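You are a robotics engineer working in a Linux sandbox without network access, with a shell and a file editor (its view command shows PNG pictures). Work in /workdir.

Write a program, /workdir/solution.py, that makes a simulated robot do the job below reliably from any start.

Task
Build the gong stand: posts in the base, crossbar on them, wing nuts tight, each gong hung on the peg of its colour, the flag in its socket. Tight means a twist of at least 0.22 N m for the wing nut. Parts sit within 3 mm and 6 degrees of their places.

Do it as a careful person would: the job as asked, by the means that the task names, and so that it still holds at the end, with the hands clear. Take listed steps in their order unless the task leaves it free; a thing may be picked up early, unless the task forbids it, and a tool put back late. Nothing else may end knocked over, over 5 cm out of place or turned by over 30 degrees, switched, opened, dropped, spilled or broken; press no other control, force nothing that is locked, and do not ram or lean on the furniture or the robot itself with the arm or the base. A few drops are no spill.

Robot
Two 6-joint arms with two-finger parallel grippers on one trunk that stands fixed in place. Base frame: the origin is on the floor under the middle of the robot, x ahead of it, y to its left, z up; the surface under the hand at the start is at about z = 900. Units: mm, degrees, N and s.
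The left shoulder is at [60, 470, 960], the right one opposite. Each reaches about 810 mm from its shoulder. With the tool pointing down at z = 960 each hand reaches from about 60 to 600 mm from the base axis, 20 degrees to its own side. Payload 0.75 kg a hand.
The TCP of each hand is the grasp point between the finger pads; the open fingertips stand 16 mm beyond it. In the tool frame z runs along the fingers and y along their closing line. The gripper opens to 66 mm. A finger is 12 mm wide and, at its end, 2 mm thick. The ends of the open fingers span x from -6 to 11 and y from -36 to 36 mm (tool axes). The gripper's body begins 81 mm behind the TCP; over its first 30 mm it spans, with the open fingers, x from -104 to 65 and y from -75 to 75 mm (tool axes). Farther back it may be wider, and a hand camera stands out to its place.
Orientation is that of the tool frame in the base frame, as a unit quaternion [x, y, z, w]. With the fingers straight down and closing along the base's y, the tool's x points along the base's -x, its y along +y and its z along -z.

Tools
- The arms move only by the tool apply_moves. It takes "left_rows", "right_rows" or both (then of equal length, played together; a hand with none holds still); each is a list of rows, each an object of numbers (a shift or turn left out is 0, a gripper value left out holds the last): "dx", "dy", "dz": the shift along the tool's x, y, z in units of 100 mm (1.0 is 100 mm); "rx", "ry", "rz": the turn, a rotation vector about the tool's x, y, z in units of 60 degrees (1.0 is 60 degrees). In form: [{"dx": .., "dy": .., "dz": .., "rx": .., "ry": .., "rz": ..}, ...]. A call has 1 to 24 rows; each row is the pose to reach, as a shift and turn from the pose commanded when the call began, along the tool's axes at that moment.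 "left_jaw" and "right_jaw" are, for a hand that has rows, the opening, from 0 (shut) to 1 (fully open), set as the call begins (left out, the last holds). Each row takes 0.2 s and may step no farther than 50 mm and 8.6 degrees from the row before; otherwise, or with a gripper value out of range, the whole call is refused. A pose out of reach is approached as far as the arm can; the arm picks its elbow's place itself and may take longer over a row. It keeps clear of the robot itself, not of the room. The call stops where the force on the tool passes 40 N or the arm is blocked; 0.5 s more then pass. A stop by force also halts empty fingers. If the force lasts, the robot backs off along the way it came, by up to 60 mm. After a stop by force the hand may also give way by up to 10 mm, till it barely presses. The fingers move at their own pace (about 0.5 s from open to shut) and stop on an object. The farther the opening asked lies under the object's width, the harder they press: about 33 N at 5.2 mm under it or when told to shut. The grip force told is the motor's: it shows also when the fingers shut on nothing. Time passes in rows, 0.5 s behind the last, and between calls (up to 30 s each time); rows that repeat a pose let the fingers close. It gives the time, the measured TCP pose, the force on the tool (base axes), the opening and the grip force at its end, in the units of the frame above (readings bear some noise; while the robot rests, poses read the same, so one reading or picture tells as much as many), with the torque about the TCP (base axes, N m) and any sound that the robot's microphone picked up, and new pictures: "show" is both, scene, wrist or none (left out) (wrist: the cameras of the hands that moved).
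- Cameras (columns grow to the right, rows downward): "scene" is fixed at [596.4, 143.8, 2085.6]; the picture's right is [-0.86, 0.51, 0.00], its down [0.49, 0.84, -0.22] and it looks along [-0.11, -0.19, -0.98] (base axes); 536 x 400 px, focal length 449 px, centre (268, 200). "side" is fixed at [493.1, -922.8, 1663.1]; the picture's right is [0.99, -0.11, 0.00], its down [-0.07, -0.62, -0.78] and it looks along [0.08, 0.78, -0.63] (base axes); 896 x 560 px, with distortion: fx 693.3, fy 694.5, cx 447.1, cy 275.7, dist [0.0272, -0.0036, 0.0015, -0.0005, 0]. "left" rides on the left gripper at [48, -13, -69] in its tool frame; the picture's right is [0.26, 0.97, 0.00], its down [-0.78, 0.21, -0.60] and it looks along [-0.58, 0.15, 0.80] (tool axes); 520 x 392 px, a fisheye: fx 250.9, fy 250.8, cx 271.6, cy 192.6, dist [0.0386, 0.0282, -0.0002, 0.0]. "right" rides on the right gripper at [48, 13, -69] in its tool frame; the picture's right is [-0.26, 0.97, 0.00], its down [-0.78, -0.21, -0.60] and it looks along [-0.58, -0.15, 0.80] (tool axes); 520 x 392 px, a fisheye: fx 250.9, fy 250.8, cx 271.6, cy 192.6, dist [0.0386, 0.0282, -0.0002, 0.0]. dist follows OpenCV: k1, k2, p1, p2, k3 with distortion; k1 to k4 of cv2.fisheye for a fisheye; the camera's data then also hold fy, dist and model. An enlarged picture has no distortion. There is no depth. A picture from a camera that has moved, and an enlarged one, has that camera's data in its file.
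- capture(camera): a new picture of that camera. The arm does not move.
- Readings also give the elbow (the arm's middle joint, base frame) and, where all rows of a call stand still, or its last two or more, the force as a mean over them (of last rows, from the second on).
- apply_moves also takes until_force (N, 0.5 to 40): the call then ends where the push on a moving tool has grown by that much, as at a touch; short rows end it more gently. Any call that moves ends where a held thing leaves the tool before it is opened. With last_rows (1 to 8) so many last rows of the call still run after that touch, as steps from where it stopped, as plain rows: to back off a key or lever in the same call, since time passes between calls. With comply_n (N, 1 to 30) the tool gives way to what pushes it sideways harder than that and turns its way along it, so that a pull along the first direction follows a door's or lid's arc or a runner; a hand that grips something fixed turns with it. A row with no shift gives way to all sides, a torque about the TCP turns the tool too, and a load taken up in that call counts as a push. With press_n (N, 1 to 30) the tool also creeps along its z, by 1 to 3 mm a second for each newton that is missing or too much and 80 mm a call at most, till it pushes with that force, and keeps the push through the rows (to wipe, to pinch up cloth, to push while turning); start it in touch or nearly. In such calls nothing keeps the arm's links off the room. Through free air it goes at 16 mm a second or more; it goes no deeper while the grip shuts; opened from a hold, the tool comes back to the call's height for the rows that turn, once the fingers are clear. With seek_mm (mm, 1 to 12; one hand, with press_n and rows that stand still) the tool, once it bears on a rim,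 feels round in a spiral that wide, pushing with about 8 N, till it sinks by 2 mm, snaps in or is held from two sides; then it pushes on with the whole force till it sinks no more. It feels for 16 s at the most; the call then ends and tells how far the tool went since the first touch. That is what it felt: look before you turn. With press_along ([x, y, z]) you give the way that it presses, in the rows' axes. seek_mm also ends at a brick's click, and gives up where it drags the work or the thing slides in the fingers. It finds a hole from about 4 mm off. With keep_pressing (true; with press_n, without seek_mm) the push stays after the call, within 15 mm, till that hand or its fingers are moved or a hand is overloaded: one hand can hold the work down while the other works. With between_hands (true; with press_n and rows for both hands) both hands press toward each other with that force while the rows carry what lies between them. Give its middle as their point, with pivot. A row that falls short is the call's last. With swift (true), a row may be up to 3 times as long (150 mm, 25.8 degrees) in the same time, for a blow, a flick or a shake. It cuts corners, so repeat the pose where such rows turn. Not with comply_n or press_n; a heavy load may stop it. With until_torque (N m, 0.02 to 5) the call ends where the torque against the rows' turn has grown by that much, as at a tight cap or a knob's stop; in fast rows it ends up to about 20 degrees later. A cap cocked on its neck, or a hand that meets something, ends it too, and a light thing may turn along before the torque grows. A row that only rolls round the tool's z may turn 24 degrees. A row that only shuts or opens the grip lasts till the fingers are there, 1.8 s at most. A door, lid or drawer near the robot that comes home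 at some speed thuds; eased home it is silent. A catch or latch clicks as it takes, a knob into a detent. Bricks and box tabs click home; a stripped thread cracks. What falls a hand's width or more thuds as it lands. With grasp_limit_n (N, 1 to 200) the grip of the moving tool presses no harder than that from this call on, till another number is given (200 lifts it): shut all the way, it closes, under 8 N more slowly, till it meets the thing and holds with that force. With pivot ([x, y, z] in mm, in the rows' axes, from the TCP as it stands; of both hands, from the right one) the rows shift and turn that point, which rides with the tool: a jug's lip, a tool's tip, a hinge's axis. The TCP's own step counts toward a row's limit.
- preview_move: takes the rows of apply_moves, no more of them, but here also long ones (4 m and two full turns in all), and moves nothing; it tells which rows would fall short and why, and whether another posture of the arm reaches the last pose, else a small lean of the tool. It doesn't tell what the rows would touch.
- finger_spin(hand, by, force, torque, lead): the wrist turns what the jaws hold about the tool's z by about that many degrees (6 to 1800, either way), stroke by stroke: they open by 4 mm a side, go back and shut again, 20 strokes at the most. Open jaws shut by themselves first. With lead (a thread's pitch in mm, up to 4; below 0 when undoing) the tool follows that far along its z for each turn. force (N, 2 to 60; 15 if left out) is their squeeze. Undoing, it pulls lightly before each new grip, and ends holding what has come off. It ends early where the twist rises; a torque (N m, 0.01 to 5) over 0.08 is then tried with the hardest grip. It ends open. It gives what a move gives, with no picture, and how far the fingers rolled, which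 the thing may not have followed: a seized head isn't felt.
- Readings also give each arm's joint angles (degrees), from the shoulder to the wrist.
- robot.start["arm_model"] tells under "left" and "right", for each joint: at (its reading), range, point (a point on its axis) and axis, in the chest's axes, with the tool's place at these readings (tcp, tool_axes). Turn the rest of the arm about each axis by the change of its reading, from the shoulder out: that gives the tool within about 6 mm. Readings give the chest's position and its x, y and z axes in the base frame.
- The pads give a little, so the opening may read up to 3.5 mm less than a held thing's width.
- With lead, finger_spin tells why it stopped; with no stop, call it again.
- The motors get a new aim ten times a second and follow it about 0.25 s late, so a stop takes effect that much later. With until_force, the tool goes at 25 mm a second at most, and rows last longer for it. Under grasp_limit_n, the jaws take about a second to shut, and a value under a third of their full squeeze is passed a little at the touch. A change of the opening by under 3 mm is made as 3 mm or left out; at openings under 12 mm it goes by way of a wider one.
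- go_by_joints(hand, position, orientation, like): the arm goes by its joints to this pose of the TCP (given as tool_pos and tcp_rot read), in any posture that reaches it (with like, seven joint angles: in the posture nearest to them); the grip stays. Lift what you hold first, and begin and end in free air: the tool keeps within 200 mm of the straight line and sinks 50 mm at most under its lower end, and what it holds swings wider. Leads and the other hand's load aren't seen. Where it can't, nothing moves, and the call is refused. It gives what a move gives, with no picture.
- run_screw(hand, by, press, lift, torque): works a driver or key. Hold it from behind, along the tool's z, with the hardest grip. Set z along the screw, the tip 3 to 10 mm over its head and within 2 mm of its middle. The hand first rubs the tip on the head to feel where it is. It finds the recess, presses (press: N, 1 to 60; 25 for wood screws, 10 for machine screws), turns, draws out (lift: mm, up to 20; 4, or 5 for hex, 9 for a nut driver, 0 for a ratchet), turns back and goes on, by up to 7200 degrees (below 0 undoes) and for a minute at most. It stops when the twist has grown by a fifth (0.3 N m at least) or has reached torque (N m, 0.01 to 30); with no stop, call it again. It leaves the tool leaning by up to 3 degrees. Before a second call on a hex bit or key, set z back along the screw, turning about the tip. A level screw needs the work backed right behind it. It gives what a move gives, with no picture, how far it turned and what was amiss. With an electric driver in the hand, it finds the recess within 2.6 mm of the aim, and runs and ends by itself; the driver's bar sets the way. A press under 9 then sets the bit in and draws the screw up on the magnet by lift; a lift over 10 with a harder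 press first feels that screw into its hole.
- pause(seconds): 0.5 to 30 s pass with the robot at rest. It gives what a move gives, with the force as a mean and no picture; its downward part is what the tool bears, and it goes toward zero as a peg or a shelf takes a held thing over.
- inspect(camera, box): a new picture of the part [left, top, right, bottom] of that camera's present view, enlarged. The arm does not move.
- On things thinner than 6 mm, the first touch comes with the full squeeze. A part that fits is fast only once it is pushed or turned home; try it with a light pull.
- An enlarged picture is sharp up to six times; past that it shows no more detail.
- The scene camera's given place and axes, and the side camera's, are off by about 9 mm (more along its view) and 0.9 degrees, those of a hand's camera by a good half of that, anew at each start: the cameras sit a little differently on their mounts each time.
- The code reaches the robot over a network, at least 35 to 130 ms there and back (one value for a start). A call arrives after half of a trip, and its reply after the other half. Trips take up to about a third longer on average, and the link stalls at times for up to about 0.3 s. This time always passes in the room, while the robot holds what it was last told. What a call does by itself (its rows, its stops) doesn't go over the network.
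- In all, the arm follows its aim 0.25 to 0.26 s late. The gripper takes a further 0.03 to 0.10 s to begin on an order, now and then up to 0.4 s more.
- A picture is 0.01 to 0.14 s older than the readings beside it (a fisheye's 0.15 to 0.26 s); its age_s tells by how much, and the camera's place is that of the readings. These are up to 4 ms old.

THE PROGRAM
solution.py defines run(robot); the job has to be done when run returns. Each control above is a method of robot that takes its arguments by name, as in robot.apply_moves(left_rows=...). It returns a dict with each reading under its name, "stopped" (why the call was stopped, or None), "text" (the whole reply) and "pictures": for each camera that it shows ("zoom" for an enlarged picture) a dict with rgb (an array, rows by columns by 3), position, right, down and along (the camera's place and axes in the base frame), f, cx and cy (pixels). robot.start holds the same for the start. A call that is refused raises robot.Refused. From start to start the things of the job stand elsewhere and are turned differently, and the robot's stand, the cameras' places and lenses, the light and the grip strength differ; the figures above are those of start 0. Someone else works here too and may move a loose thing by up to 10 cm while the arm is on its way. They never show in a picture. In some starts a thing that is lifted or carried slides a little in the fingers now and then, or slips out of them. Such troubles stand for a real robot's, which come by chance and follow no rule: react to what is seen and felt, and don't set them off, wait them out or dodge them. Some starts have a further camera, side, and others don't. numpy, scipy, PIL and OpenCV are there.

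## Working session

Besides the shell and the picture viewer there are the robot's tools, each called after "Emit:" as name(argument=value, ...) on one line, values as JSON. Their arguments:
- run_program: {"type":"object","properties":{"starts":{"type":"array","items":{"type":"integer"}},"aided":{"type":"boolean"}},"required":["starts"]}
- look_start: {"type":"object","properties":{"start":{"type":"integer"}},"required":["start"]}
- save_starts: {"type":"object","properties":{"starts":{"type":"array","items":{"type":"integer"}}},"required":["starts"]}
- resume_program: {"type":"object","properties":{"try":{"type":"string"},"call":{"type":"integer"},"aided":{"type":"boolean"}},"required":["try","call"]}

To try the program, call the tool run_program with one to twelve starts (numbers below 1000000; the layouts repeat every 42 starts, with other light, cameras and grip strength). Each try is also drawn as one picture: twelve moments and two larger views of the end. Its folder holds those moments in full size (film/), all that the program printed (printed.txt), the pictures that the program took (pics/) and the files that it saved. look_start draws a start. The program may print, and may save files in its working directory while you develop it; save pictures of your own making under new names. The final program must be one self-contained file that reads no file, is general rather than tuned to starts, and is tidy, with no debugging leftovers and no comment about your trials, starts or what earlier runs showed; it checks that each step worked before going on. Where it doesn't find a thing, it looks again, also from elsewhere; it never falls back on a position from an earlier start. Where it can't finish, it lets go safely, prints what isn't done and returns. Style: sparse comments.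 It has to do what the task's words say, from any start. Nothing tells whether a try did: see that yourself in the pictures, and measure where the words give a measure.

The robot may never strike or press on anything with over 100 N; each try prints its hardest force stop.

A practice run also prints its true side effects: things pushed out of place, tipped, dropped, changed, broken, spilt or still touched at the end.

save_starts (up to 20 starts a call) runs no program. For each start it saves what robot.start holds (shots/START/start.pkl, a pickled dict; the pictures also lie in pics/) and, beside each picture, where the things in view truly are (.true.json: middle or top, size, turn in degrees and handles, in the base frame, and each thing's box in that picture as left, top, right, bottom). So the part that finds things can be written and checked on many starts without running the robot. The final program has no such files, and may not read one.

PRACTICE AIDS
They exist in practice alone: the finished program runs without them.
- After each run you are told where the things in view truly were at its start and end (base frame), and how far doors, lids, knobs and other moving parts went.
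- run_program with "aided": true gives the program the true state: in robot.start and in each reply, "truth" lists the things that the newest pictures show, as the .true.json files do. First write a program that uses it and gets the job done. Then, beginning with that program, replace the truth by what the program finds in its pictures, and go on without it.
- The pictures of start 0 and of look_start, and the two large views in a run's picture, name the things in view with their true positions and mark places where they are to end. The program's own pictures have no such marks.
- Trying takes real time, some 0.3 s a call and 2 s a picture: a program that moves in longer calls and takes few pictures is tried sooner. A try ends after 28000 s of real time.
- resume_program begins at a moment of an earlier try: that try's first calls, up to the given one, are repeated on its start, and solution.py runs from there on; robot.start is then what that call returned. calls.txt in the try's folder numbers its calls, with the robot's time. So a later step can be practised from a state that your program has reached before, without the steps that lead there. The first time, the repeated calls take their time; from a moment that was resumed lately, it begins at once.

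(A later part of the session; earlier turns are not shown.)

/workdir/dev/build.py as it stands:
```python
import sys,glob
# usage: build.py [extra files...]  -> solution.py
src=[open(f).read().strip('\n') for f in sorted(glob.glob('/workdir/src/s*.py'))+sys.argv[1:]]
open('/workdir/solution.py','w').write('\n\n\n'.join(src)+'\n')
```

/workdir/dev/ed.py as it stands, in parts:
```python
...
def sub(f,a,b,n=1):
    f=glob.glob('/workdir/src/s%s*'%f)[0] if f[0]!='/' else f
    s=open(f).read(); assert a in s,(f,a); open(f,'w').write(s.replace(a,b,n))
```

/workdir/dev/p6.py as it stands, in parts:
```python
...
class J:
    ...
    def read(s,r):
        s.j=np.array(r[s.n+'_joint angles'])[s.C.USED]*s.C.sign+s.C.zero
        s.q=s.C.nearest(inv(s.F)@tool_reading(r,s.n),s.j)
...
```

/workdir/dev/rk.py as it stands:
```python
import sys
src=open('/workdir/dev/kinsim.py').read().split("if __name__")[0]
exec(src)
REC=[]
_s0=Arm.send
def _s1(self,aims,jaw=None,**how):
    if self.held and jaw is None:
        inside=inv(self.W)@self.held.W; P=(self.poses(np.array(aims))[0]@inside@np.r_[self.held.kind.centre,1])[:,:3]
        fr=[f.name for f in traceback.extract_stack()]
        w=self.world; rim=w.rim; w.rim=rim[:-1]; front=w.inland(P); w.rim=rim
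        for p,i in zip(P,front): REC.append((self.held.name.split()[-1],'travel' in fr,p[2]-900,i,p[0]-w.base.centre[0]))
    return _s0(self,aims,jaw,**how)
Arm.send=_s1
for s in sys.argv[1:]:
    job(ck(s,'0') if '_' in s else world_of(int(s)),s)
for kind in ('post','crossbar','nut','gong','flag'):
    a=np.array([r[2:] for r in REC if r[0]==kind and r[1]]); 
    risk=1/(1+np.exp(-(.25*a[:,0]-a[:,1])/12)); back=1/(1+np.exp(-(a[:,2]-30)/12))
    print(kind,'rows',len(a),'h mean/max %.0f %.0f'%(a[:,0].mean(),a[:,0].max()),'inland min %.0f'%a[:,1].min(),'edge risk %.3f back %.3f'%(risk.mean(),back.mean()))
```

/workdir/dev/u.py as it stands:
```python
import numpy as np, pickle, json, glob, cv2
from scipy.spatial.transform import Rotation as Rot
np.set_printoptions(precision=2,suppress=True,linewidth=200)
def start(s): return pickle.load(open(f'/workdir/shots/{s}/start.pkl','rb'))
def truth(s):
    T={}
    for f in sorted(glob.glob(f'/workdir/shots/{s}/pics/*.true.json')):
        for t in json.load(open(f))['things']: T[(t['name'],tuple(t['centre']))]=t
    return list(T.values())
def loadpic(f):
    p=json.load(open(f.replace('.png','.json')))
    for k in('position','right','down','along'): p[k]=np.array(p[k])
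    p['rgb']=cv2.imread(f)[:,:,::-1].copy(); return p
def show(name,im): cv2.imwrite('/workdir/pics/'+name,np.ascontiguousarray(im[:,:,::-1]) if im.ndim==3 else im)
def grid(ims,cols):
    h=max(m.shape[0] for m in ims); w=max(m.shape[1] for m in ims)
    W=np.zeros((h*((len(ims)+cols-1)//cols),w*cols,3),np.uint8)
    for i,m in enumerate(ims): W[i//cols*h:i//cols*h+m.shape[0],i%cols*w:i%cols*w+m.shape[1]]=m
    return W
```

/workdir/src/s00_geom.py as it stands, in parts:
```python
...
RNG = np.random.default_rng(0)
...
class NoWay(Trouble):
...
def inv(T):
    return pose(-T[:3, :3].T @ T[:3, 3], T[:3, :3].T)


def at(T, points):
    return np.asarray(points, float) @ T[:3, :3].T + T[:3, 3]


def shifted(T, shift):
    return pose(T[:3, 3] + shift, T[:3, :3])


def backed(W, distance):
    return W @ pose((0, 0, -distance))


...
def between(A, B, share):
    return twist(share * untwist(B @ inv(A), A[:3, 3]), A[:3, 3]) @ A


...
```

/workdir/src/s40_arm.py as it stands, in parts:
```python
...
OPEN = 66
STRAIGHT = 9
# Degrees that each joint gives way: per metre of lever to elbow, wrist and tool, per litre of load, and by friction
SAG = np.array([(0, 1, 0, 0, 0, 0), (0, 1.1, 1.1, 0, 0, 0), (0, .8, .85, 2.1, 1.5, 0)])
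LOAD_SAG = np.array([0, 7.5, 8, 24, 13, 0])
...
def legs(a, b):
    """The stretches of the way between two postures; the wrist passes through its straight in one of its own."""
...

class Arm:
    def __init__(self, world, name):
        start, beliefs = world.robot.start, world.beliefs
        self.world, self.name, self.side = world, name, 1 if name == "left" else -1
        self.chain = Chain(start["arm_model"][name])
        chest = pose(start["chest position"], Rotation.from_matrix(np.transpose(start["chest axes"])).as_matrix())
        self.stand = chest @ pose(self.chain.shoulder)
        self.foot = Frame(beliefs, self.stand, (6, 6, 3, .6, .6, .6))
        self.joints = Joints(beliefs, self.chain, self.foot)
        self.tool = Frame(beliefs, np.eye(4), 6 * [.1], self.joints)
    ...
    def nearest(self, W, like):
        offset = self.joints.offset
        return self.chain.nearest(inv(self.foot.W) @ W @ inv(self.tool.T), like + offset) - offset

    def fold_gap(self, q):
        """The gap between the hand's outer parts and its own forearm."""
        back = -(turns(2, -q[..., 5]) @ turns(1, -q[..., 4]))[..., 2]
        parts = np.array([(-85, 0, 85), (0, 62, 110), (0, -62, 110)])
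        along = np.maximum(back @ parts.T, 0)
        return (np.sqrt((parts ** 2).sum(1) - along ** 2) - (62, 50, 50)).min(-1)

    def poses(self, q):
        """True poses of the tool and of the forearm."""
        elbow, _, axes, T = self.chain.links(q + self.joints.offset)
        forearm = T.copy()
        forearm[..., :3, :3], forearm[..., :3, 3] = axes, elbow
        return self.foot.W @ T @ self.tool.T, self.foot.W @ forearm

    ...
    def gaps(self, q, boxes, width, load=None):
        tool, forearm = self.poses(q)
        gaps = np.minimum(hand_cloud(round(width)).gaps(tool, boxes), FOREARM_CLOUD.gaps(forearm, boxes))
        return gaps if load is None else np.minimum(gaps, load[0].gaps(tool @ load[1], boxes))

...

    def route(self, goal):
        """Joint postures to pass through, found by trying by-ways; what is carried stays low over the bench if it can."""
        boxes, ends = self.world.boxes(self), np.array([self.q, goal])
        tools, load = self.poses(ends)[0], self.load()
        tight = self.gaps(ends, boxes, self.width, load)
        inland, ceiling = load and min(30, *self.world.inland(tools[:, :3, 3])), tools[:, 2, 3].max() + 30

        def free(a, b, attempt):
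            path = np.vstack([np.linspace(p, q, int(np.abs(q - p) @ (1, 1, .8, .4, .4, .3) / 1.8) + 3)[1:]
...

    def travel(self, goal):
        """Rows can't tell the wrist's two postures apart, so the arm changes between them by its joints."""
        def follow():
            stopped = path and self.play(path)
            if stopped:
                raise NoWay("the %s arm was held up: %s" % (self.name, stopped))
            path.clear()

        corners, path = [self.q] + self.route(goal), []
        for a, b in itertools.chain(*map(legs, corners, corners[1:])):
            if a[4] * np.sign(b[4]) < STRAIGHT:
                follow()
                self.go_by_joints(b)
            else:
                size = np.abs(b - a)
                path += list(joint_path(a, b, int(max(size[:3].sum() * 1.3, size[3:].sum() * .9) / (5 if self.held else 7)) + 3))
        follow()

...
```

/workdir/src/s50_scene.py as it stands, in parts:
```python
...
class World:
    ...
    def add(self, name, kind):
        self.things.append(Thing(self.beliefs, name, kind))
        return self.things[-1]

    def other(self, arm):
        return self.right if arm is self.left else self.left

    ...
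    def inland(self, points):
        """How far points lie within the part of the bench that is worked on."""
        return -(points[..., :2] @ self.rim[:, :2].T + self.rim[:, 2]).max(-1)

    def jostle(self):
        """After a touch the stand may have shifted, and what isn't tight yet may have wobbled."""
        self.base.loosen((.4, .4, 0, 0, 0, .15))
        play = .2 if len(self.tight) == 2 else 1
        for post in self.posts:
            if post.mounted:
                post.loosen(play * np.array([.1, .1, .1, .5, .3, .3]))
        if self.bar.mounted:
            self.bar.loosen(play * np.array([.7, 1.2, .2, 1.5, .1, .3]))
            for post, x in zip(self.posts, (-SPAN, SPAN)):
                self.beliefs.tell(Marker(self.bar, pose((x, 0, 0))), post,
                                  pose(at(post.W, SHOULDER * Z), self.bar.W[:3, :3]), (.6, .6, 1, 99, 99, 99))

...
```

```bash
cd /workdir/dev; export OMP_NUM_THREADS=1 OPENBLAS_NUM_THREADS=1; cat lib.py; (timeout 560 python3 rk.py 031_start26 032_start13 030_start17 030_start15 > /tmp/rk_a.txt 2>&1 &  timeout 560 python3 rk.py 030_start8 030_start9 031_start21 031_start23 > /tmp/rk_b.txt 2>&1; wait); cut -c1-200 /tmp/rk_a.txt /tmp/rk_b.txt
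```

```text
import glob as _g, os as _os
for _f in sorted(_g.glob('/workdir/src/s*.py')):
    exec(compile(open(_f).read(),_f,'exec'))
from u import start, truth, loadpic, show, grid, pickle, json, glob
def draw(view,placed,others=(),k=2,col=(0,255,0),im=None,crop=None):
    im=cv2.resize(view.rgb,None,fx=k,fy=k,interpolation=cv2.INTER_CUBIC) if im is None else im
    o=Outline(view,placed,others,np.zeros(3))
    for p,n,s in zip(o.uv,o.normal,o.sign):
        c=(p+.5)*k-.5; t=n[::-1]*(1,-1)*1.5
        cv2.line(im,tuple(int(x*16) for x in c-t),tuple(int(x*16) for x in c+t),col,1,cv2.LINE_AA,4)
        if s and crop=='sign': cv2.line(im,tuple(int(x*16) for x in c),tuple(int(x*16) for x in c+n*s*4),(255,0,0),1,cv2.LINE_AA,4)
    return im
def rays(v,uv):
    d=(np.asarray(uv,float)-v.centre)/v.focal
    if v.dist is None: p=np.concatenate([d,np.ones_like(d[...,:1])],-1)
    else:
        b=np.linalg.norm(d,axis=-1,keepdims=True); t=b.copy()
        for _ in range(12): t=b/(1+sum(k*t**(2*i+2) for i,k in enumerate(v.dist)))
        p=np.concatenate([d/b*np.sin(t),np.cos(t)],-1)
    return unit(p)@v.T[:3,:3].T
def tool_of(d,h): return pose(d[h+'_tool_pos'],Rotation.from_quat(d[h+'_tcp_rot']).as_matrix())
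031_start26 7h 9h 11h | cpu 65 move 740 base 0 0
032_start13 5d 7h 10h 11h 12h | cpu 69 move 764 base 24 10
030_start17 2h 5dd 7h 9h 10h 11h 12h | cpu 72 move 853 base 65 24
030_start15 2h 7h 11h | cpu 67 move 786 base 0 0
post rows 365 h mean/max 142 223 inland min -9 edge risk 0.071 back 0.127
crossbar rows 300 h mean/max 151 268 inland min 14 edge risk 0.094 back 0.002
nut rows 379 h mean/max 141 217 inland min 11 edge risk 0.062 back 0.041
gong rows 2018 h mean/max 146 275 inland min -26 edge risk 0.187 back 0.047
flag rows 269 h mean/max 177 220 inland min 38 edge risk 0.049 back 0.330
030_start8 7h 9h 11h | cpu 87 move 739 base 0 0
030_start9 2h 5d 7h 9h 11h | cpu 58 move 798 base 9 4
031_start21 0h 2h 3r | cpu 68 move 672 base 0 0
031_start23 0h 2h 3r | cpu 69 move 682 base 0 0
post rows 427 h mean/max 132 201 inland min 10 edge risk 0.064 back 0.060
crossbar rows 338 h mean/max 172 247 inland min -45 edge risk 0.241 back 0.002
nut rows 467 h mean/max 130 209 inland min -22 edge risk 0.062 back 0.084
gong rows 1429 h mean/max 118 230 inland min -113 edge risk 0.057 back 0.012
flag rows 257 h mean/max 186 240 inland min 31 edge risk 0.033 back 0.178
```

```bash
cd /workdir; sed -n 1,22p src/s00_geom.py; grep -n -A8 "^def between\|^def backed\|^def shifted" src/s00_geom.py; cat dev/ed.py; sed -n 1,95p src/s25_space.py | grep -n -A22 "class Cloud"
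```

```text
"""Builds the gong stand with two soft arms, guided by edge models fitted to the pictures."""
import collections
import contextlib
import copy
import functools
import itertools
import operator

import cv2
import numpy as np
from scipy.optimize import linear_sum_assignment
from scipy.spatial import ConvexHull
from scipy.spatial.transform import Rotation

X, Y, Z = np.eye(3)
RNG = np.random.default_rng(0)
COST = operator.itemgetter(0)


class Trouble(Exception):
    pass

79:def shifted(T, shift):
80-    return pose(T[:3, 3] + shift, T[:3, :3])
81-
82-
83:def backed(W, distance):
84-    return W @ pose((0, 0, -distance))
85-
86-
87-def twist(d, pivot):
88-    """The rigid move that shifts the pivot by d[:3] and turns about it by d[3:] degrees."""
89-    R = rot(d[3:])
90-    return pose(pivot + d[:3] - R @ pivot, R)
91-
--
97:def between(A, B, share):
98-    return twist(share * untwist(B @ inv(A), A[:3, 3]), A[:3, 3]) @ A
99-
100-
101-def yaw_of(v):
102-    return float(np.degrees(np.arctan2(v[1], v[0])))
103-
104-
105-def angle(a, b):
import glob
def sub(f,a,b,n=1):
    f=glob.glob('/workdir/src/s%s*'%f)[0] if f[0]!='/' else f
    s=open(f).read(); assert a in s,(f,a); open(f,'w').write(s.replace(a,b,n))
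26:class Cloud:
27-    """Surface points, each with the room that it asks for, in bunches that speed up the test against boxes."""
28-
29-    FAR = 15.0
30-
31-    def __init__(self, points, radius):
32-        bunches, todo = [], [np.c_[points, np.broadcast_to(radius, len(points))]]
33-        while todo:
34-            p = todo.pop()
35-            if len(p) <= 24:
36-                bunches.append(np.resize(p, (24, 4)))
37-            else:
38-                todo += np.array_split(p[p[:, np.ptp(p[:, :3], axis=0).argmax()].argsort()], 2)
39-        self.bunches = np.array(bunches)
40-        self.centres = self.bunches[..., :3].mean(1)
41-        self.bounds = (np.linalg.norm(self.bunches[..., :3] - self.centres[:, None], axis=2)
42-                       + self.bunches[..., 3]).max(1)
43-
44-    def gaps(self, poses, boxes):
45-        """The least gap to the boxes at each pose, up to FAR."""
46-        poses = np.reshape(poses, (-1, 4, 4))
47-        gaps = np.full(len(poses), self.FAR)
48-        if not boxes or not len(poses):
```

```bash
cd /workdir/dev; cat > /tmp/e1.py <<'E'
from ed import sub
s=open('/workdir/src/s40_arm.py').read()
a=s.index('    def route(self, goal):'); b=s.index('    def travel(self, goal):')
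new='''    def by_ways(self, ends, spread, count):
        """Postures near the two ends of a way and between them."""
        tools, vias = self.poses(ends)[0], []
        for k in range(count):
            share = RNG.choice([0, .5, 1, RNG.random()])
            via = ends[0] + share * (ends[1] - ends[0])
            if k % 2:
                W = backed(between(*tools, share), RNG.uniform(0, 90) * RNG.integers(2))
                via = self.nearest(shifted(W, spread * RNG.uniform((-30, -30, 0), (30, 30, 90))), via)
            else:
                via += spread * RNG.random() * 2 * (RNG.normal(size=6) * (10, 7, 9, 12, 12, 12) - (0, 10, 4, 0, 0, 0))
            vias.append(via)
        vias = np.clip(vias, np.maximum(self.chain.low + 5, (-120, -60, 20, -180, -180, -180)), self.chain.high - 5)
        return vias[np.abs(vias[:, 4]) > 15]

    def tolls(self, postures):
        """What the way between each two postures costs; a load should stay low and well over the bench."""
        a, b = postures[:, None], postures[None]
        tolls = np.abs(a - b) @ SWEEP + 12
        if self.held:
            q = a + (b - a) * np.linspace(.1, .9, 5)[:, None, None, None]
            spots = self.poses(q)[0][..., :3, :] @ np.r_[at(inv(self.W), self.held.centre), 1]
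            tolls *= 1 + 4 * np.logaddexp(0, self.world.peril(spots) / 15).mean(0)
        return tolls

    def route(self, goal):
        """Joint postures to pass through: the cheapest free way over by-ways that spread ever wider."""
        boxes, ends, load = self.world.boxes(self), np.array([self.q, goal]), self.load()
        tight = self.gaps(ends, boxes, self.width, load)

        def free(a, b, widen):
            path = np.vstack([np.linspace(p, q, int(np.abs(q - p) @ SWEEP / 1.8) + 3)[1:] for p, q in legs(a, b)])
            need = np.min([gap - 1.5 + widen * np.abs(path - end) @ (6, 6, 5, 2, 2, 1) for gap, end in zip(tight, ends)], 0)
            return (self.poses(path)[0][:, 0, 3].min() > min(170, self.W[0, 3] - 5) and self.fold_gap(path).min() > -4
                    and all((self.gaps(path[k::4], boxes, self.width, load) > np.minimum(need[k::4], 12)).all()
                            for k in (1, 3, 0, 2)))

        if self.gaps(goal, self.world.other(self).boxes(), self.width)[0] < -2:
            raise NoWay("the other arm is in the %s arm's way" % self.name)
        if not load and free(*ends, .12):
            return [goal]
        for spread, widen in ((1, .12), (1.5, .08), (2, .05), (2, .03), (3, .02)):
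            vias = self.by_ways(ends, spread, 130)
            postures = np.r_[ends, vias[self.gaps(vias, boxes, self.width, load) > 10][:70]]
            way = cheapest_way(self.tolls(postures), lambda i, k: free(postures[i], postures[k], widen))
            if way:
                return list(postures[way[1:]])
        raise NoWay("no free way for the %s arm" % self.name)

'''
open('/workdir/src/s40_arm.py','w').write(s[:a]+new+s[b:])
sub('40','''class Arm:
''','''def cheapest_way(tolls, free, tests=250):
    """The nodes from the first to the second; only the edges of the cheapest way so far are tested."""
    passed = set()
    for _ in range(tests):
        total, towards = dijkstra(tolls, indices=1, return_predecessors=True)
        if np.isinf(total[0]):
            break
        way = [0]
        while way[-1] != 1:
            way.append(towards[way[-1]])
        edges = sorted((edge for edge in zip(way, way[1:]) if edge not in passed), key=min)
        if not edges:
            return way
        if free(*edges[0]):
            passed.add(edges[0])
        else:
            tolls[edges[0]] = tolls[edges[0][::-1]] = np.inf
    return None


class Arm:
''')
sub('40','STRAIGHT = 9\n','STRAIGHT = 9\nSWEEP = np.array([1, 1, .8, .4, .4, .3])\n')
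sub('00','from scipy.spatial import ConvexHull','from scipy.sparse.csgraph import dijkstra\nfrom scipy.spatial import ConvexHull')
sub('50','''    def jostle(self):''','''    def peril(self, points):
        """How far beyond that part a thing might get if it fell from these points."""
        return (points[..., 2] - self.table) / 4 - self.inland(points)

    def jostle(self):''')
E
PYTHONPATH=. python3 /tmp/e1.py; export OMP_NUM_THREADS=1 OPENBLAS_NUM_THREADS=1;  (timeout 560 python3 rk.py 031_start26 032_start13 030_start17 030_start15 > /tmp/rk_a.txt 2>&1 &  timeout 560 python3 rk.py 030_start8 030_start9 031_start21 031_start23 > /tmp/rk_b.txt 2>&1; wait); cut -c1-300 /tmp/rk_a.txt /tmp/rk_b.txt
```

```text
031_start26 7h 9h 11h | cpu 59 move 701 base 0 0
032_start13 5d 7h 10h 11h 12h | cpu 79 move 764 base 24 10
030_start17 2h 5dd 7h 9h 10h 11h 12h | cpu 71 move 805 base 65 24
030_start15 2h 7h 11h | cpu 57 move 728 base 0 0
post rows 410 h mean/max 155 277 inland min 49 edge risk 0.035 back 0.030
crossbar rows 169 h mean/max 151 221 inland min 44 edge risk 0.016 back 0.002
nut rows 384 h mean/max 134 232 inland min 19 edge risk 0.023 back 0.009
gong rows 1933 h mean/max 159 422 inland min 41 edge risk 0.030 back 0.029
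flag rows 302 h mean/max 169 238 inland min 15 edge risk 0.069 back 0.046
030_start8 7h 9h 11h | cpu 77 move 716 base 0 0
030_start9 2h 5d 7h 9h 11h | cpu 52 move 770 base 9 4
031_start21 0h 2h 3r | cpu 64 move 660 base 0 0
031_start23 0h 2h 3r | cpu 60 move 647 base 0 0
post rows 364 h mean/max 142 220 inland min 60 edge risk 0.016 back 0.023
crossbar rows 207 h mean/max 148 229 inland min 49 edge risk 0.012 back 0.002
nut rows 462 h mean/max 136 250 inland min 28 edge risk 0.012 back 0.030
gong rows 1219 h mean/max 117 234 inland min -17 edge risk 0.021 back 0.007
flag rows 302 h mean/max 186 309 inland min 32 edge risk 0.082 back 0.012
```

```bash
cd /workdir/dev; cat m1.py; python3 build.py h.py m1.py
```

```text
_run=run
@guarded
def run(robot):
    _run(robot); summary()
```

Emit:
run_program(starts=[43,44,45,46,47,48,52,53])

```text
start 43: the program ran to its end; ended at 1549 s after 865 calls; force stops 0; side effects: none; picture: runs/033_start43/film.png
truly, at the start (base frame, mm): gong stand base middle [411.0, -41.0, 917.0], turned -95.0 degrees; square post middle [458.0, -310.0, 974.0], turned -105.0 degrees; square post middle [445.0, -358.0, 974.0], turned -105.0 degrees; white gong middle [304.0, 236.0, 942.0], turned -91.0 degrees; yellow gong middle [379.0, 177.0, 940.0], turned -91.0 degrees; orange gong middle [382.0, 292.0, 938.0], turned -91.0 degrees; red gong middle [306.0, 294.0, 936.0], turned -91.0 degrees; green gong middle [380.0, 235.0, 935.0], turned -91.0 degrees; blue gong middle [303.0, 179.0, 933.0], turned -91.0 degrees; crossbar middle [290.0, -39.0, 914.0], turned -87.0 degrees; wind flag middle [428.0, -423.0, 942.0], turned -105.0 degrees; wing nut middle [315.0, -316.0, 908.0], turned 150.0 degrees; wing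 nut middle [340.0, -406.0, 908.0], turned -143.0 degrees; slotted gong holder middle [342.0, 236.0, 908.0], turned -91.0 degrees; wax tin lid middle [525.0, -170.0, 919.0], turned -90.0 degrees; paste wax tin middle [525.0, -170.0, 910.0], turned -90.0 degrees
truly, at the end (base frame, mm): gong stand base middle [411.0, -41.0, 917.0], turned -95.0 degrees; square post middle [423.0, 93.0, 977.0], turned -8.0 degrees; square post middle [399.0, -176.0, 977.0], turned -98.0 degrees; white gong middle [397.0, 63.0, 1003.0], turned -95.0 degrees; yellow gong middle [392.0, 17.0, 1005.0], turned -95.0 degrees; orange gong middle [387.0, -26.0, 1007.0], turned -95.0 degrees; red gong middle [383.0, -66.0, 1009.0], turned -95.0 degrees; green gong middle [378.0, -103.0, 1011.0], turned -95.0 degrees; blue gong middle [377.0, -141.0, 1012.0], turned 84.0 degrees; crossbar middle [398.0, -39.0, 1034.0], turned -95.0 degrees; wind flag middle [409.0, -56.0, 1071.0], turned -96.0 degrees; wing nut middle [423.0, 93.0, 1045.0], turned 83.0 degrees; wing nut middle [399.0, -176.0, 1045.0], turned 156.0 degrees; empty rifle magazine middle [525.0, 635.0, 927.0], turned -78.0 degrees; hex key middle [525.0, 530.0, 902.0], turned -70.0 degrees; post holder middle [445.0, -357.0, 912.0], turned -105.0 degrees
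truly, parts that move: top store unit drawer slides from 0 (shut) to 475 (open) mm: 0 at the start, 0 to 0 on the way, 0 at the end
The gong stand is built.
troubles [] sim 1548.5
calls 865 real 1727

start 44: the program ran to its end; ended at 1815 s after 1095 calls; force stops 0; side effects: none; picture: runs/033_start44/film.png
truly, at the start (base frame, mm): gong stand base middle [553.0, 12.0, 917.0], turned -89.0 degrees; square post middle [487.0, -220.0, 974.0], turned -85.0 degrees; square post middle [491.0, -270.0, 974.0], turned -85.0 degrees; white gong middle [482.0, 308.0, 942.0], turned -102.0 degrees; yellow gong middle [544.0, 235.0, 940.0], turned -102.0 degrees; orange gong middle [569.0, 348.0, 938.0], turned -102.0 degrees; red gong middle [494.0, 364.0, 936.0], turned -102.0 degrees; green gong middle [556.0, 291.0, 935.0], turned -102.0 degrees; blue gong middle [470.0, 251.0, 933.0], turned -102.0 degrees; crossbar middle [457.0, 7.0, 914.0], turned 96.0 degrees; wind flag middle [497.0, -337.0, 942.0], turned -85.0 degrees; wing nut middle [529.0, -397.0, 908.0], turned 9.0 degrees; wing nut middle [384.0, -268.0, 908.0], turned 135.0 degrees; post holder middle [491.0, -270.0, 912.0], turned -85.0 degrees; empty rifle magazine middle [675.0, 685.0, 927.0], turned -78.0 degrees
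truly, at the end (base frame, mm): gong stand base middle [499.0, 8.0, 917.0], turned -93.0 degrees; square post middle [506.0, 143.0, 977.0], turned -5.0 degrees; square post middle [492.0, -128.0, 977.0], turned 176.0 degrees; white gong middle [480.0, 111.0, 1003.0], turned -93.0 degrees; yellow gong middle [478.0, 64.0, 1005.0], turned -92.0 degrees; orange gong middle [475.0, 21.0, 1007.0], turned -93.0 degrees; red gong middle [473.0, -19.0, 1009.0], turned -93.0 degrees; green gong middle [470.0, -57.0, 1011.0], turned -94.0 degrees; blue gong middle [468.0, -94.0, 1012.0], turned 86.0 degrees; crossbar middle [486.0, 8.0, 1034.0], turned -93.0 degrees; wind flag middle [514.0, 6.0, 1071.0], turned -3.0 degrees; wing nut middle [492.0, -128.0, 1045.0], turned 155.0 degrees; wing nut middle [506.0, 143.0, 1045.0], turned 54.0 degrees; slotted gong holder middle [518.0, 300.0, 908.0], turned -102.0 degrees; post holder middle [491.0, -271.0, 912.0], turned -85.0 degrees; hex key middle [675.0, 580.0, 902.0], turned -70.0 degrees
truly, parts that move: top store unit drawer slides from 0 (shut) to 475 (open) mm: 0 at the start, 0 to 0 on the way, 0 at the end
The gong stand is built.
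troubles [('Slipped the crossbar slipped from the right ', 1), ("NoWay the way is out of the left arm's reach", 1)] sim 1814.5
calls 1095 real 1973

start 45: the program ran to its end; ended at 1820 s after 1018 calls; force stops 0; side effects: none; picture: runs/033_start45/film.png
truly, at the start (base frame, mm): gong stand base middle [517.0, -34.0, 917.0], turned -91.0 degrees; square post middle [523.0, -243.0, 974.0], turned -92.0 degrees; square post middle [522.0, -293.0, 974.0], turned -92.0 degrees; white gong middle [433.0, 279.0, 942.0], turned -108.0 degrees; yellow gong middle [488.0, 200.0, 940.0], turned -108.0 degrees; orange gong middle [523.0, 311.0, 938.0], turned -108.0 degrees; red gong middle [451.0, 334.0, 936.0], turned -108.0 degrees; green gong middle [505.0, 256.0, 935.0], turned -108.0 degrees; blue gong middle [415.0, 224.0, 933.0], turned -108.0 degrees; crossbar middle [405.0, -113.0, 914.0], turned -78.0 degrees; wind flag middle [519.0, -360.0, 942.0], turned -92.0 degrees; wing nut middle [488.0, -415.0, 908.0], turned 19.0 degrees; wing nut middle [442.0, -326.0, 908.0], turned 9.0 degrees; slotted gong holder middle [469.0, 267.0, 908.0], turned -108.0 degrees; post holder middle [522.0, -293.0, 912.0], turned -92.0 degrees; wax tin lid middle [625.0, -170.0, 919.0], turned -90.0 degrees
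truly, at the end (base frame, mm): gong stand base middle [495.0, -32.0, 917.0], turned -83.0 degrees; square post middle [479.0, 102.0, 977.0], turned 94.0 degrees; square post middle [511.0, -166.0, 977.0], turned -176.0 degrees; white gong middle [457.0, 67.0, 1003.0], turned -83.0 degrees; yellow gong middle [463.0, 20.0, 1005.0], turned -83.0 degrees; orange gong middle [468.0, -22.0, 1007.0], turned -83.0 degrees; red gong middle [473.0, -62.0, 1009.0], turned -83.0 degrees; green gong middle [478.0, -100.0, 1011.0], turned 96.0 degrees; blue gong middle [483.0, -137.0, 1012.0], turned -83.0 degrees; crossbar middle [482.0, -33.0, 1034.0], turned -83.0 degrees; wind flag middle [496.0, -46.0, 1071.0], turned -83.0 degrees; wing nut middle [510.0, -166.0, 1045.0], turned 155.0 degrees; wing nut middle [479.0, 102.0, 1045.0], turned 109.0 degrees; empty rifle magazine middle [625.0, 635.0, 927.0], turned -78.0 degrees; hex key middle [625.0, 530.0, 902.0], turned -70.0 degrees; slotted gong holder middle [469.0, 267.0, 908.0], turned -108.0 degrees
truly, parts that move: kitchen scale tare button slides from 0 (shut) to 2 (open) mm: -0 at the start, -0 to -0 on the way, -0 at the end; top store unit drawer slides from 0 (shut) to 475 (open) mm: 0 at the start, 0 to 0 on the way, 0 at the end
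The gong stand is built.
troubles [] sim 1820.0
calls 1018 real 1903

start 46: the program ran to its end; ended at 1720 s after 999 calls; force stops 0; side effects: none; picture: runs/033_start46/film.png
truly, at the start (base frame, mm): gong stand base middle [553.0, 44.0, 917.0], turned -81.0 degrees; square post middle [520.0, -178.0, 974.0], turned -67.0 degrees; square post middle [540.0, -224.0, 974.0], turned -67.0 degrees; white gong middle [451.0, 367.0, 942.0], turned -74.0 degrees; yellow gong middle [540.0, 332.0, 940.0], turned -74.0 degrees; orange gong middle [508.0, 444.0, 938.0], turned -74.0 degrees; red gong middle [435.0, 423.0, 936.0], turned -74.0 degrees; green gong middle [524.0, 388.0, 935.0], turned -74.0 degrees; blue gong middle [467.0, 311.0, 933.0], turned -74.0 degrees; crossbar middle [452.0, 60.0, 914.0], turned -90.0 degrees; wind flag middle [566.0, -285.0, 942.0], turned -67.0 degrees; wing nut middle [415.0, -258.0, 908.0], turned -129.0 degrees; wing nut middle [434.0, -126.0, 908.0], turned 23.0 degrees; slotted gong holder middle [488.0, 378.0, 908.0], turned -74.0 degrees
truly, at the end (base frame, mm): gong stand base middle [504.0, 21.0, 917.0], turned -100.0 degrees; square post middle [526.0, 155.0, 977.0], turned 78.0 degrees; square post middle [481.0, -112.0, 977.0], turned 168.0 degrees; white gong middle [494.0, 126.0, 1003.0], turned -99.0 degrees; yellow gong middle [487.0, 80.0, 1005.0], turned -99.0 degrees; orange gong middle [482.0, 37.0, 1007.0], turned -99.0 degrees; red gong middle [473.0, -2.0, 1009.0], turned -99.0 degrees; green gong middle [468.0, -40.0, 1011.0], turned -99.0 degrees; blue gong middle [462.0, -76.0, 1012.0], turned -101.0 degrees; crossbar middle [490.0, 24.0, 1034.0], turned -99.0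 degrees; wind flag middle [509.0, 6.0, 1071.0], turned -69.0 degrees; wing nut middle [481.0, -112.0, 1045.0], turned 126.0 degrees; wing nut middle [526.0, 155.0, 1045.0], turned 80.0 degrees; slotted gong holder middle [487.0, 378.0, 908.0], turned -74.0 degrees; hex key middle [675.0, 630.0, 902.0], turned -70.0 degrees
truly, parts that move: top store unit drawer slides from 0 (shut) to 475 (open) mm: 0 at the start, 0 to 0 on the way, 0 at the end
The gong stand is built.
troubles [] sim 1720.2
calls 999 real 1846

start 47: the program ran to its end; ended at 1805 s after 1079 calls; force stops 0; side effects: none; picture: runs/033_start47/film.png
truly, at the start (base frame, mm): gong stand base middle [508.0, -78.0, 917.0], turned 91.0 degrees; square post middle [529.0, -340.0, 974.0], turned -85.0 degrees; square post middle [533.0, -390.0, 974.0], turned -85.0 degrees; white gong middle [423.0, 219.0, 942.0], turned -112.0 degrees; yellow gong middle [471.0, 136.0, 940.0], turned -112.0 degrees; orange gong middle [515.0, 243.0, 938.0], turned -112.0 degrees; red gong middle [445.0, 272.0, 936.0], turned -112.0 degrees; green gong middle [493.0, 190.0, 935.0], turned -112.0 degrees; blue gong middle [401.0, 165.0, 933.0], turned -112.0 degrees; crossbar middle [391.0, -175.0, 914.0], turned -86.0 degrees; wind flag middle [539.0, -456.0, 942.0], turned -85.0 degrees; wing nut middle [491.0, -271.0, 908.0], turned 161.0 degrees; wing nut middle [435.0, -434.0, 908.0], turned -112.0 degrees; slotted gong holder middle [458.0, 204.0, 908.0], turned -112.0 degrees; rifle scope middle [675.0, 42.0, 929.0], turned -88.0 degrees
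truly, at the end (base frame, mm): gong stand base middle [467.0, -76.0, 917.0], turned 106.0 degrees; square post middle [429.0, 53.0, 977.0], turned 14.0 degrees; square post middle [504.0, -206.0, 977.0], turned -76.0 degrees; white gong middle [414.0, 14.0, 1003.0], turned -74.0 degrees; yellow gong middle [426.0, -31.0, 1005.0], turned 106.0 degrees; orange gong middle [439.0, -72.0, 1007.0], turned 107.0 degrees; red gong middle [451.0, -111.0, 1009.0], turned 106.0 degrees; green gong middle [461.0, -147.0, 1011.0], turned 106.0 degrees; blue gong middle [471.0, -183.0, 1012.0], turned 106.0 degrees; crossbar middle [454.0, -80.0, 1034.0], turned -74.0 degrees; wind flag middle [470.0, -94.0, 1070.0], turned -75.0 degrees; wing nut middle [429.0, 53.0, 1045.0], turned 103.0 degrees; wing nut middle [503.0, -206.0, 1045.0], turned 165.0 degrees; post holder middle [533.0, -390.0, 912.0], turned -85.0 degrees; empty rifle magazine middle [625.0, 585.0, 927.0], turned -78.0 degrees; hex key middle [625.0, 480.0, 902.0], turned -70.0 degrees
truly, parts that move: top store unit drawer slides from 0 (shut) to 475 (open) mm: 0 at the start, 0 to 0 on the way, 0 at the end
The gong stand is built.
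troubles [('Slipped the white gong slipped from the left', 1), ('Slipped the orange gong slipped from the lef', 1)] sim 1804.9
calls 1079 real 1949

start 48: the program ran to its end; ended at 1924 s after 1114 calls; force stops 0; side effects: none; picture: runs/033_start48/film.png
truly, at the start (base frame, mm): gong stand base middle [565.0, 10.0, 917.0], turned -90.0 degrees; square post middle [561.0, -251.0, 974.0], turned -108.0 degrees; square post middle [546.0, -299.0, 974.0], turned -108.0 degrees; white gong middle [479.0, 326.0, 942.0], turned -115.0 degrees; yellow gong middle [524.0, 241.0, 940.0], turned -115.0 degrees; orange gong middle [573.0, 346.0, 938.0], turned -115.0 degrees; red gong middle [504.0, 378.0, 936.0], turned -115.0 degrees; green gong middle [548.0, 294.0, 935.0], turned -115.0 degrees; blue gong middle [455.0, 273.0, 933.0], turned -115.0 degrees; crossbar middle [453.0, 11.0, 914.0], turned 86.0 degrees; wind flag middle [526.0, -362.0, 942.0], turned -108.0 degrees; wing nut middle [450.0, -384.0, 908.0], turned -131.0 degrees; wing nut middle [464.0, -316.0, 908.0], turned -39.0 degrees; slotted gong holder middle [514.0, 310.0, 908.0], turned -115.0 degrees; post holder middle [546.0, -299.0, 912.0], turned -108.0 degrees; wax tin lid middle [675.0, -120.0, 919.0], turned -90.0 degrees
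truly, at the end (base frame, mm): gong stand base middle [499.0, 6.0, 917.0], turned -93.0 degrees; square post middle [507.0, 141.0, 977.0], turned 175.0 degrees; square post middle [491.0, -129.0, 977.0], turned 174.0 degrees; white gong middle [480.0, 110.0, 1003.0], turned -93.0 degrees; yellow gong middle [478.0, 63.0, 1005.0], turned -93.0 degrees; orange gong middle [474.0, 20.0, 1007.0], turned -93.0 degrees; red gong middle [472.0, -20.0, 1009.0], turned -93.0 degrees; green gong middle [470.0, -58.0, 1011.0], turned 86.0 degrees; blue gong middle [467.0, -95.0, 1012.0], turned -94.0 degrees; crossbar middle [485.0, 7.0, 1034.0], turned -93.0 degrees; wind flag middle [497.0, -8.0, 1071.0], turned -93.0 degrees; wing nut middle [491.0, -129.0, 1045.0], turned 148.0 degrees; wing nut middle [507.0, 141.0, 1045.0], turned -22.0 degrees; slotted gong holder middle [513.0, 309.0, 908.0], turned -116.0 degrees; post holder middle [544.0, -300.0, 912.0], turned -107.0 degrees; hex key middle [675.0, 580.0, 902.0], turned -70.0 degrees
truly, parts that move: top store unit drawer slides from 0 (shut) to 475 (open) mm: 0 at the start, 0 to 0 on the way, 0 at the end
The gong stand is built.
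troubles [('Slipped the post slipped from the right hand', 1), ('Slipped the wing nut slipped from the left h', 1)] sim 1924.1
calls 1114 real 2010

start 52: the program ran to its end; ended at 1619 s after 911 calls; force stops 0; side effects: none; picture: runs/033_start52/film.png
truly, at the start (base frame, mm): gong stand base middle [390.0, -102.0, 917.0], turned -87.0 degrees; square post middle [378.0, -315.0, 974.0], turned -91.0 degrees; square post middle [377.0, -365.0, 974.0], turned -91.0 degrees; white gong middle [342.0, 191.0, 942.0], turned -92.0 degrees; yellow gong middle [416.0, 131.0, 940.0], turned -92.0 degrees; orange gong middle [419.0, 247.0, 938.0], turned -92.0 degrees; red gong middle [343.0, 249.0, 936.0], turned -92.0 degrees; green gong middle [418.0, 189.0, 935.0], turned -92.0 degrees; blue gong middle [340.0, 133.0, 933.0], turned -92.0 degrees; crossbar middle [273.0, -101.0, 914.0], turned -87.0 degrees; wind flag middle [376.0, -431.0, 942.0], turned -91.0 degrees; wing nut middle [314.0, -421.0, 908.0], turned 101.0 degrees; wing nut middle [323.0, -310.0, 908.0], turned -101.0 degrees; slotted gong holder middle [380.0, 190.0, 908.0], turned -92.0 degrees; post holder middle [377.0, -365.0, 912.0], turned -91.0 degrees; wax tin lid middle [525.0, -220.0, 919.0], turned -90.0 degrees
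truly, at the end (base frame, mm): gong stand base middle [390.0, -102.0, 917.0], turned -87.0 degrees; square post middle [382.0, 33.0, 977.0], turned -89.0 degrees; square post middle [397.0, -236.0, 977.0], turned 1.0 degrees; white gong middle [357.0, -2.0, 1003.0], turned -86.0 degrees; yellow gong middle [361.0, -49.0, 1005.0], turned -86.0 degrees; orange gong middle [363.0, -92.0, 1007.0], turned -86.0 degrees; red gong middle [365.0, -132.0, 1009.0], turned 93.0 degrees; green gong middle [368.0, -170.0, 1011.0], turned 93.0 degrees; blue gong middle [370.0, -206.0, 1012.0], turned 93.0 degrees; crossbar middle [376.0, -103.0, 1034.0], turned -86.0 degrees; wind flag middle [390.0, -118.0, 1071.0], turned -87.0 degrees; wing nut middle [397.0, -236.0, 1045.0], turned 153.0 degrees; wing nut middle [381.0, 33.0, 1045.0], turned 69.0 degrees; post holder middle [377.0, -366.0, 912.0], turned -91.0 degrees; empty rifle magazine middle [525.0, 585.0, 927.0], turned -78.0 degrees; hex key middle [525.0, 480.0, 902.0], turned -70.0 degrees
The gong stand is built.
troubles [('Lost the blue gong is not where it was thoug', 1)] sim 1618.6
calls 911 real 1736

start 53: the program ran to its end; ended at 1574 s after 943 calls; force stops 0; side effects: none; picture: runs/033_start53/film.png
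truly, at the start (base frame, mm): gong stand base middle [473.0, 51.0, 917.0], turned -87.0 degrees; square post middle [456.0, -145.0, 974.0], turned -84.0 degrees; square post middle [461.0, -195.0, 974.0], turned -84.0 degrees; white gong middle [383.0, 319.0, 942.0], turned -63.0 degrees; yellow gong middle [477.0, 302.0, 940.0], turned -63.0 degrees; orange gong middle [425.0, 405.0, 938.0], turned -63.0 degrees; red gong middle [357.0, 371.0, 936.0], turned -63.0 degrees; green gong middle [451.0, 354.0, 935.0], turned -63.0 degrees; blue gong middle [410.0, 268.0, 933.0], turned -63.0 degrees; crossbar middle [352.0, 60.0, 914.0], turned -90.0 degrees; wind flag middle [468.0, -261.0, 942.0], turned -84.0 degrees; wing nut middle [473.0, -330.0, 908.0], turned -22.0 degrees; wing nut middle [390.0, -179.0, 908.0], turned 3.0 degrees; slotted gong holder middle [417.0, 337.0, 908.0], turned -63.0 degrees; post holder middle [461.0, -195.0, 912.0], turned -84.0 degrees; rifle scope middle [625.0, 192.0, 929.0], turned -88.0 degrees
truly, at the end (base frame, mm): gong stand base middle [460.0, 47.0, 917.0], turned -92.0 degrees; square post middle [465.0, 182.0, 977.0], turned -5.0 degrees; square post middle [455.0, -88.0, 977.0], turned -95.0 degrees; white gong middle [438.0, 151.0, 1003.0], turned -92.0 degrees; yellow gong middle [438.0, 103.0, 1005.0], turned -92.0 degrees; orange gong middle [436.0, 61.0, 1007.0], turned -92.0 degrees; red gong middle [434.0, 21.0, 1009.0], turned -92.0 degrees; green gong middle [433.0, -17.0, 1011.0], turned -91.0 degrees; blue gong middle [431.0, -54.0, 1012.0], turned -91.0 degrees; crossbar middle [447.0, 48.0, 1034.0], turned -92.0 degrees; wind flag middle [459.0, 33.0, 1071.0], turned -91.0 degrees; wing nut middle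 [455.0, -88.0, 1045.0], turned 80.0 degrees; wing nut middle [465.0, 182.0, 1045.0], turned 116.0 degrees; slotted gong holder middle [417.0, 337.0, 908.0], turned -63.0 degrees; hex key middle [575.0, 630.0, 902.0], turned -70.0 degrees; empty rifle magazine middle [575.0, 735.0, 927.0], turned -78.0 degrees
truly, parts that move: top store unit drawer slides from 0 (shut) to 475 (open) mm: 0 at the start, 0 to 0 on the way, 0 at the end
The gong stand is built.
troubles [('Trouble go_by_joints was refused: it found n', 1)] sim 1573.8
calls 942 real 1789
```

```bash
cd /workdir/runs; for s in 44 52 53; do echo == $s; grep -B3 -A4 "TROUBLE" 033_start$s/log.txt | grep -v "  fit" | cut -c1-260 | head -24; done; for s in 44 46; do grep -A3 "STEP 13" 033_start$s/log.txt | grep -v "  fit" | cut -c1-250; grep "plan.*flag" 033_start$s/log.txt | cut -c1-250; done
```

```text
== 44
[209 368/395] closed right crossbar 17.7 18
[210 368/396] STOP apply_moves stopped in row 7 (right hand): the held thing left the tool; the commanded pose is now the measured one
[210 370/396] TROUBLE Slipped the crossbar slipped from the right hand review<send<_send2<_send4<play<line<pick<bring<lay_bar<attempt<attempt 
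[210 370/396] STEP 2 the crossbar on the posts
[212 372/398] shed 1.8s right None
[231 392/424] find scene crossbar True [458.   1. 914.] [-0.  0.  1.] 5s
--
[326 546/595] plan 3.8s wing nut ('left', 13.7, array([ 0. , -0.7, -0.7]), array([ 0.,  4., 28.])) ('left', 8.8, array([ 0. , -0.7, -0.7]), array([ 0.,  4., 28.]))
[334 572/610] TROUBLE NoWay the way is out of the left arm's reach path_through<line<close_on<reach_for<pick<bring<fetch<start_nut<attempt<attempt 
[334 572/610] STEP 3 a wing nut on its stud
[334 572/614] plan 4.6s wing nut ('left', 28.7, array([ 0.1, -0.7, -0.7]), array([-1.,  4., 28.])) ('left', 20.6, array([ 0.1, -0.7, -0.7]), array([-1.,  4., 28.]))
== 52
[556 995/1116] CHECKPOINT 7 call 556 rss 388
[556 995/1116] STEP 7 the blue gong on its peg
[556 995/1116] plan 0.6s blue gong ('left', 3.1, array([ 0. ,  0.3, -1. ]), array([ 0., -7., 59.])) ('right', 4.6, array([ 0., -1., -0.]), array([ 0., 11., 16.]))
[560 1008/1126] TROUBLE Lost the blue gong is not where it was thought to be reach_for<pick<bring<fetch<hang_gong<attempt<attempt 
[560 1008/1126] STEP 7 the blue gong on its peg
[567 1030/1140] second_look 3.8s  blue gong True [340. 133. 933.]
== 53
[314 513/584] plan 10.1s wing nut ('right', 0.0, array([ 0., -1., -0.]), array([-0.,  9., 14.])) ('right', 3.8, array([ 0., -1., -0.]), array([-0.,  9., 14.]))
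[319 538/606] TROUBLE Trouble go_by_joints was refused: it found no way there; nothing moved act<go_by_joints<travel<go<watch<enter<start_nut<attempt<attempt 
[319 538/606] STEP 4 a wing nut on its stud
[319 538/618] plan 12.1s wing nut ('right', 0.0, array([ 0., -1.,  0.]), array([-0.,  9., 13.])) ('right', 3.2, array([ 0., -1.,  0.]), array([-0.,  9., 13.]))
[324 556/635] seat watch  [ 0.2  0.7 31.5] [-1.2 -1.5  0.7] doubt 1.8
[1031 1695/1854] STEP 13 the flag in its socket
[1031 1695/1857] plan 2.7s flag ('right', 3.7, array([ 0.6,  0.4, -0.7]), array([-9., -5., 37.])) ('right', 64.8, array([ 0.6,  0.4, -0.7]), array([-9., -5., 37.]))
[1031 1695/1857] plan 2.7s flag ('right', 3.7, array([ 0.6,  0.4, -0.7]), array([-9., -5., 37.])) ('right', 64.8, array([ 0.6,  0.4, -0.7]), array([-9., -5., 37.]))
[1046 1722/1877] plan 2.2s flag ('right', 0.0, array([ 0.6,  0.4, -0.7]), array([-9., -5., 36.])) ('right', 64.1, array([ 0.6,  0.4, -0.7]), array([-9., -5., 36.]))
[937 1612/1731] STEP 13 the flag in its socket
[937 1612/1733] plan 2.4s flag ('right', 12.8, array([-0.2,  0.8, -0.5]), array([ 2., -7., 41.])) ('right', 20.8, array([-0.2,  0.8, -0.5]), array([ 2., -7., 41.]))
[937 1612/1733] plan 2.4s flag ('right', 12.8, array([-0.2,  0.8, -0.5]), array([ 2., -7., 41.])) ('right', 20.8, array([-0.2,  0.8, -0.5]), array([ 2., -7., 41.]))
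[946 1627/1748] plan 2.2s flag ('right', 0.0, array([-0.2,  0.8, -0.5]), array([ 2., -6., 41.])) ('right', 71.2, array([-0.2,  0.8, -0.5]), array([ 2., -6., 41.]))
```

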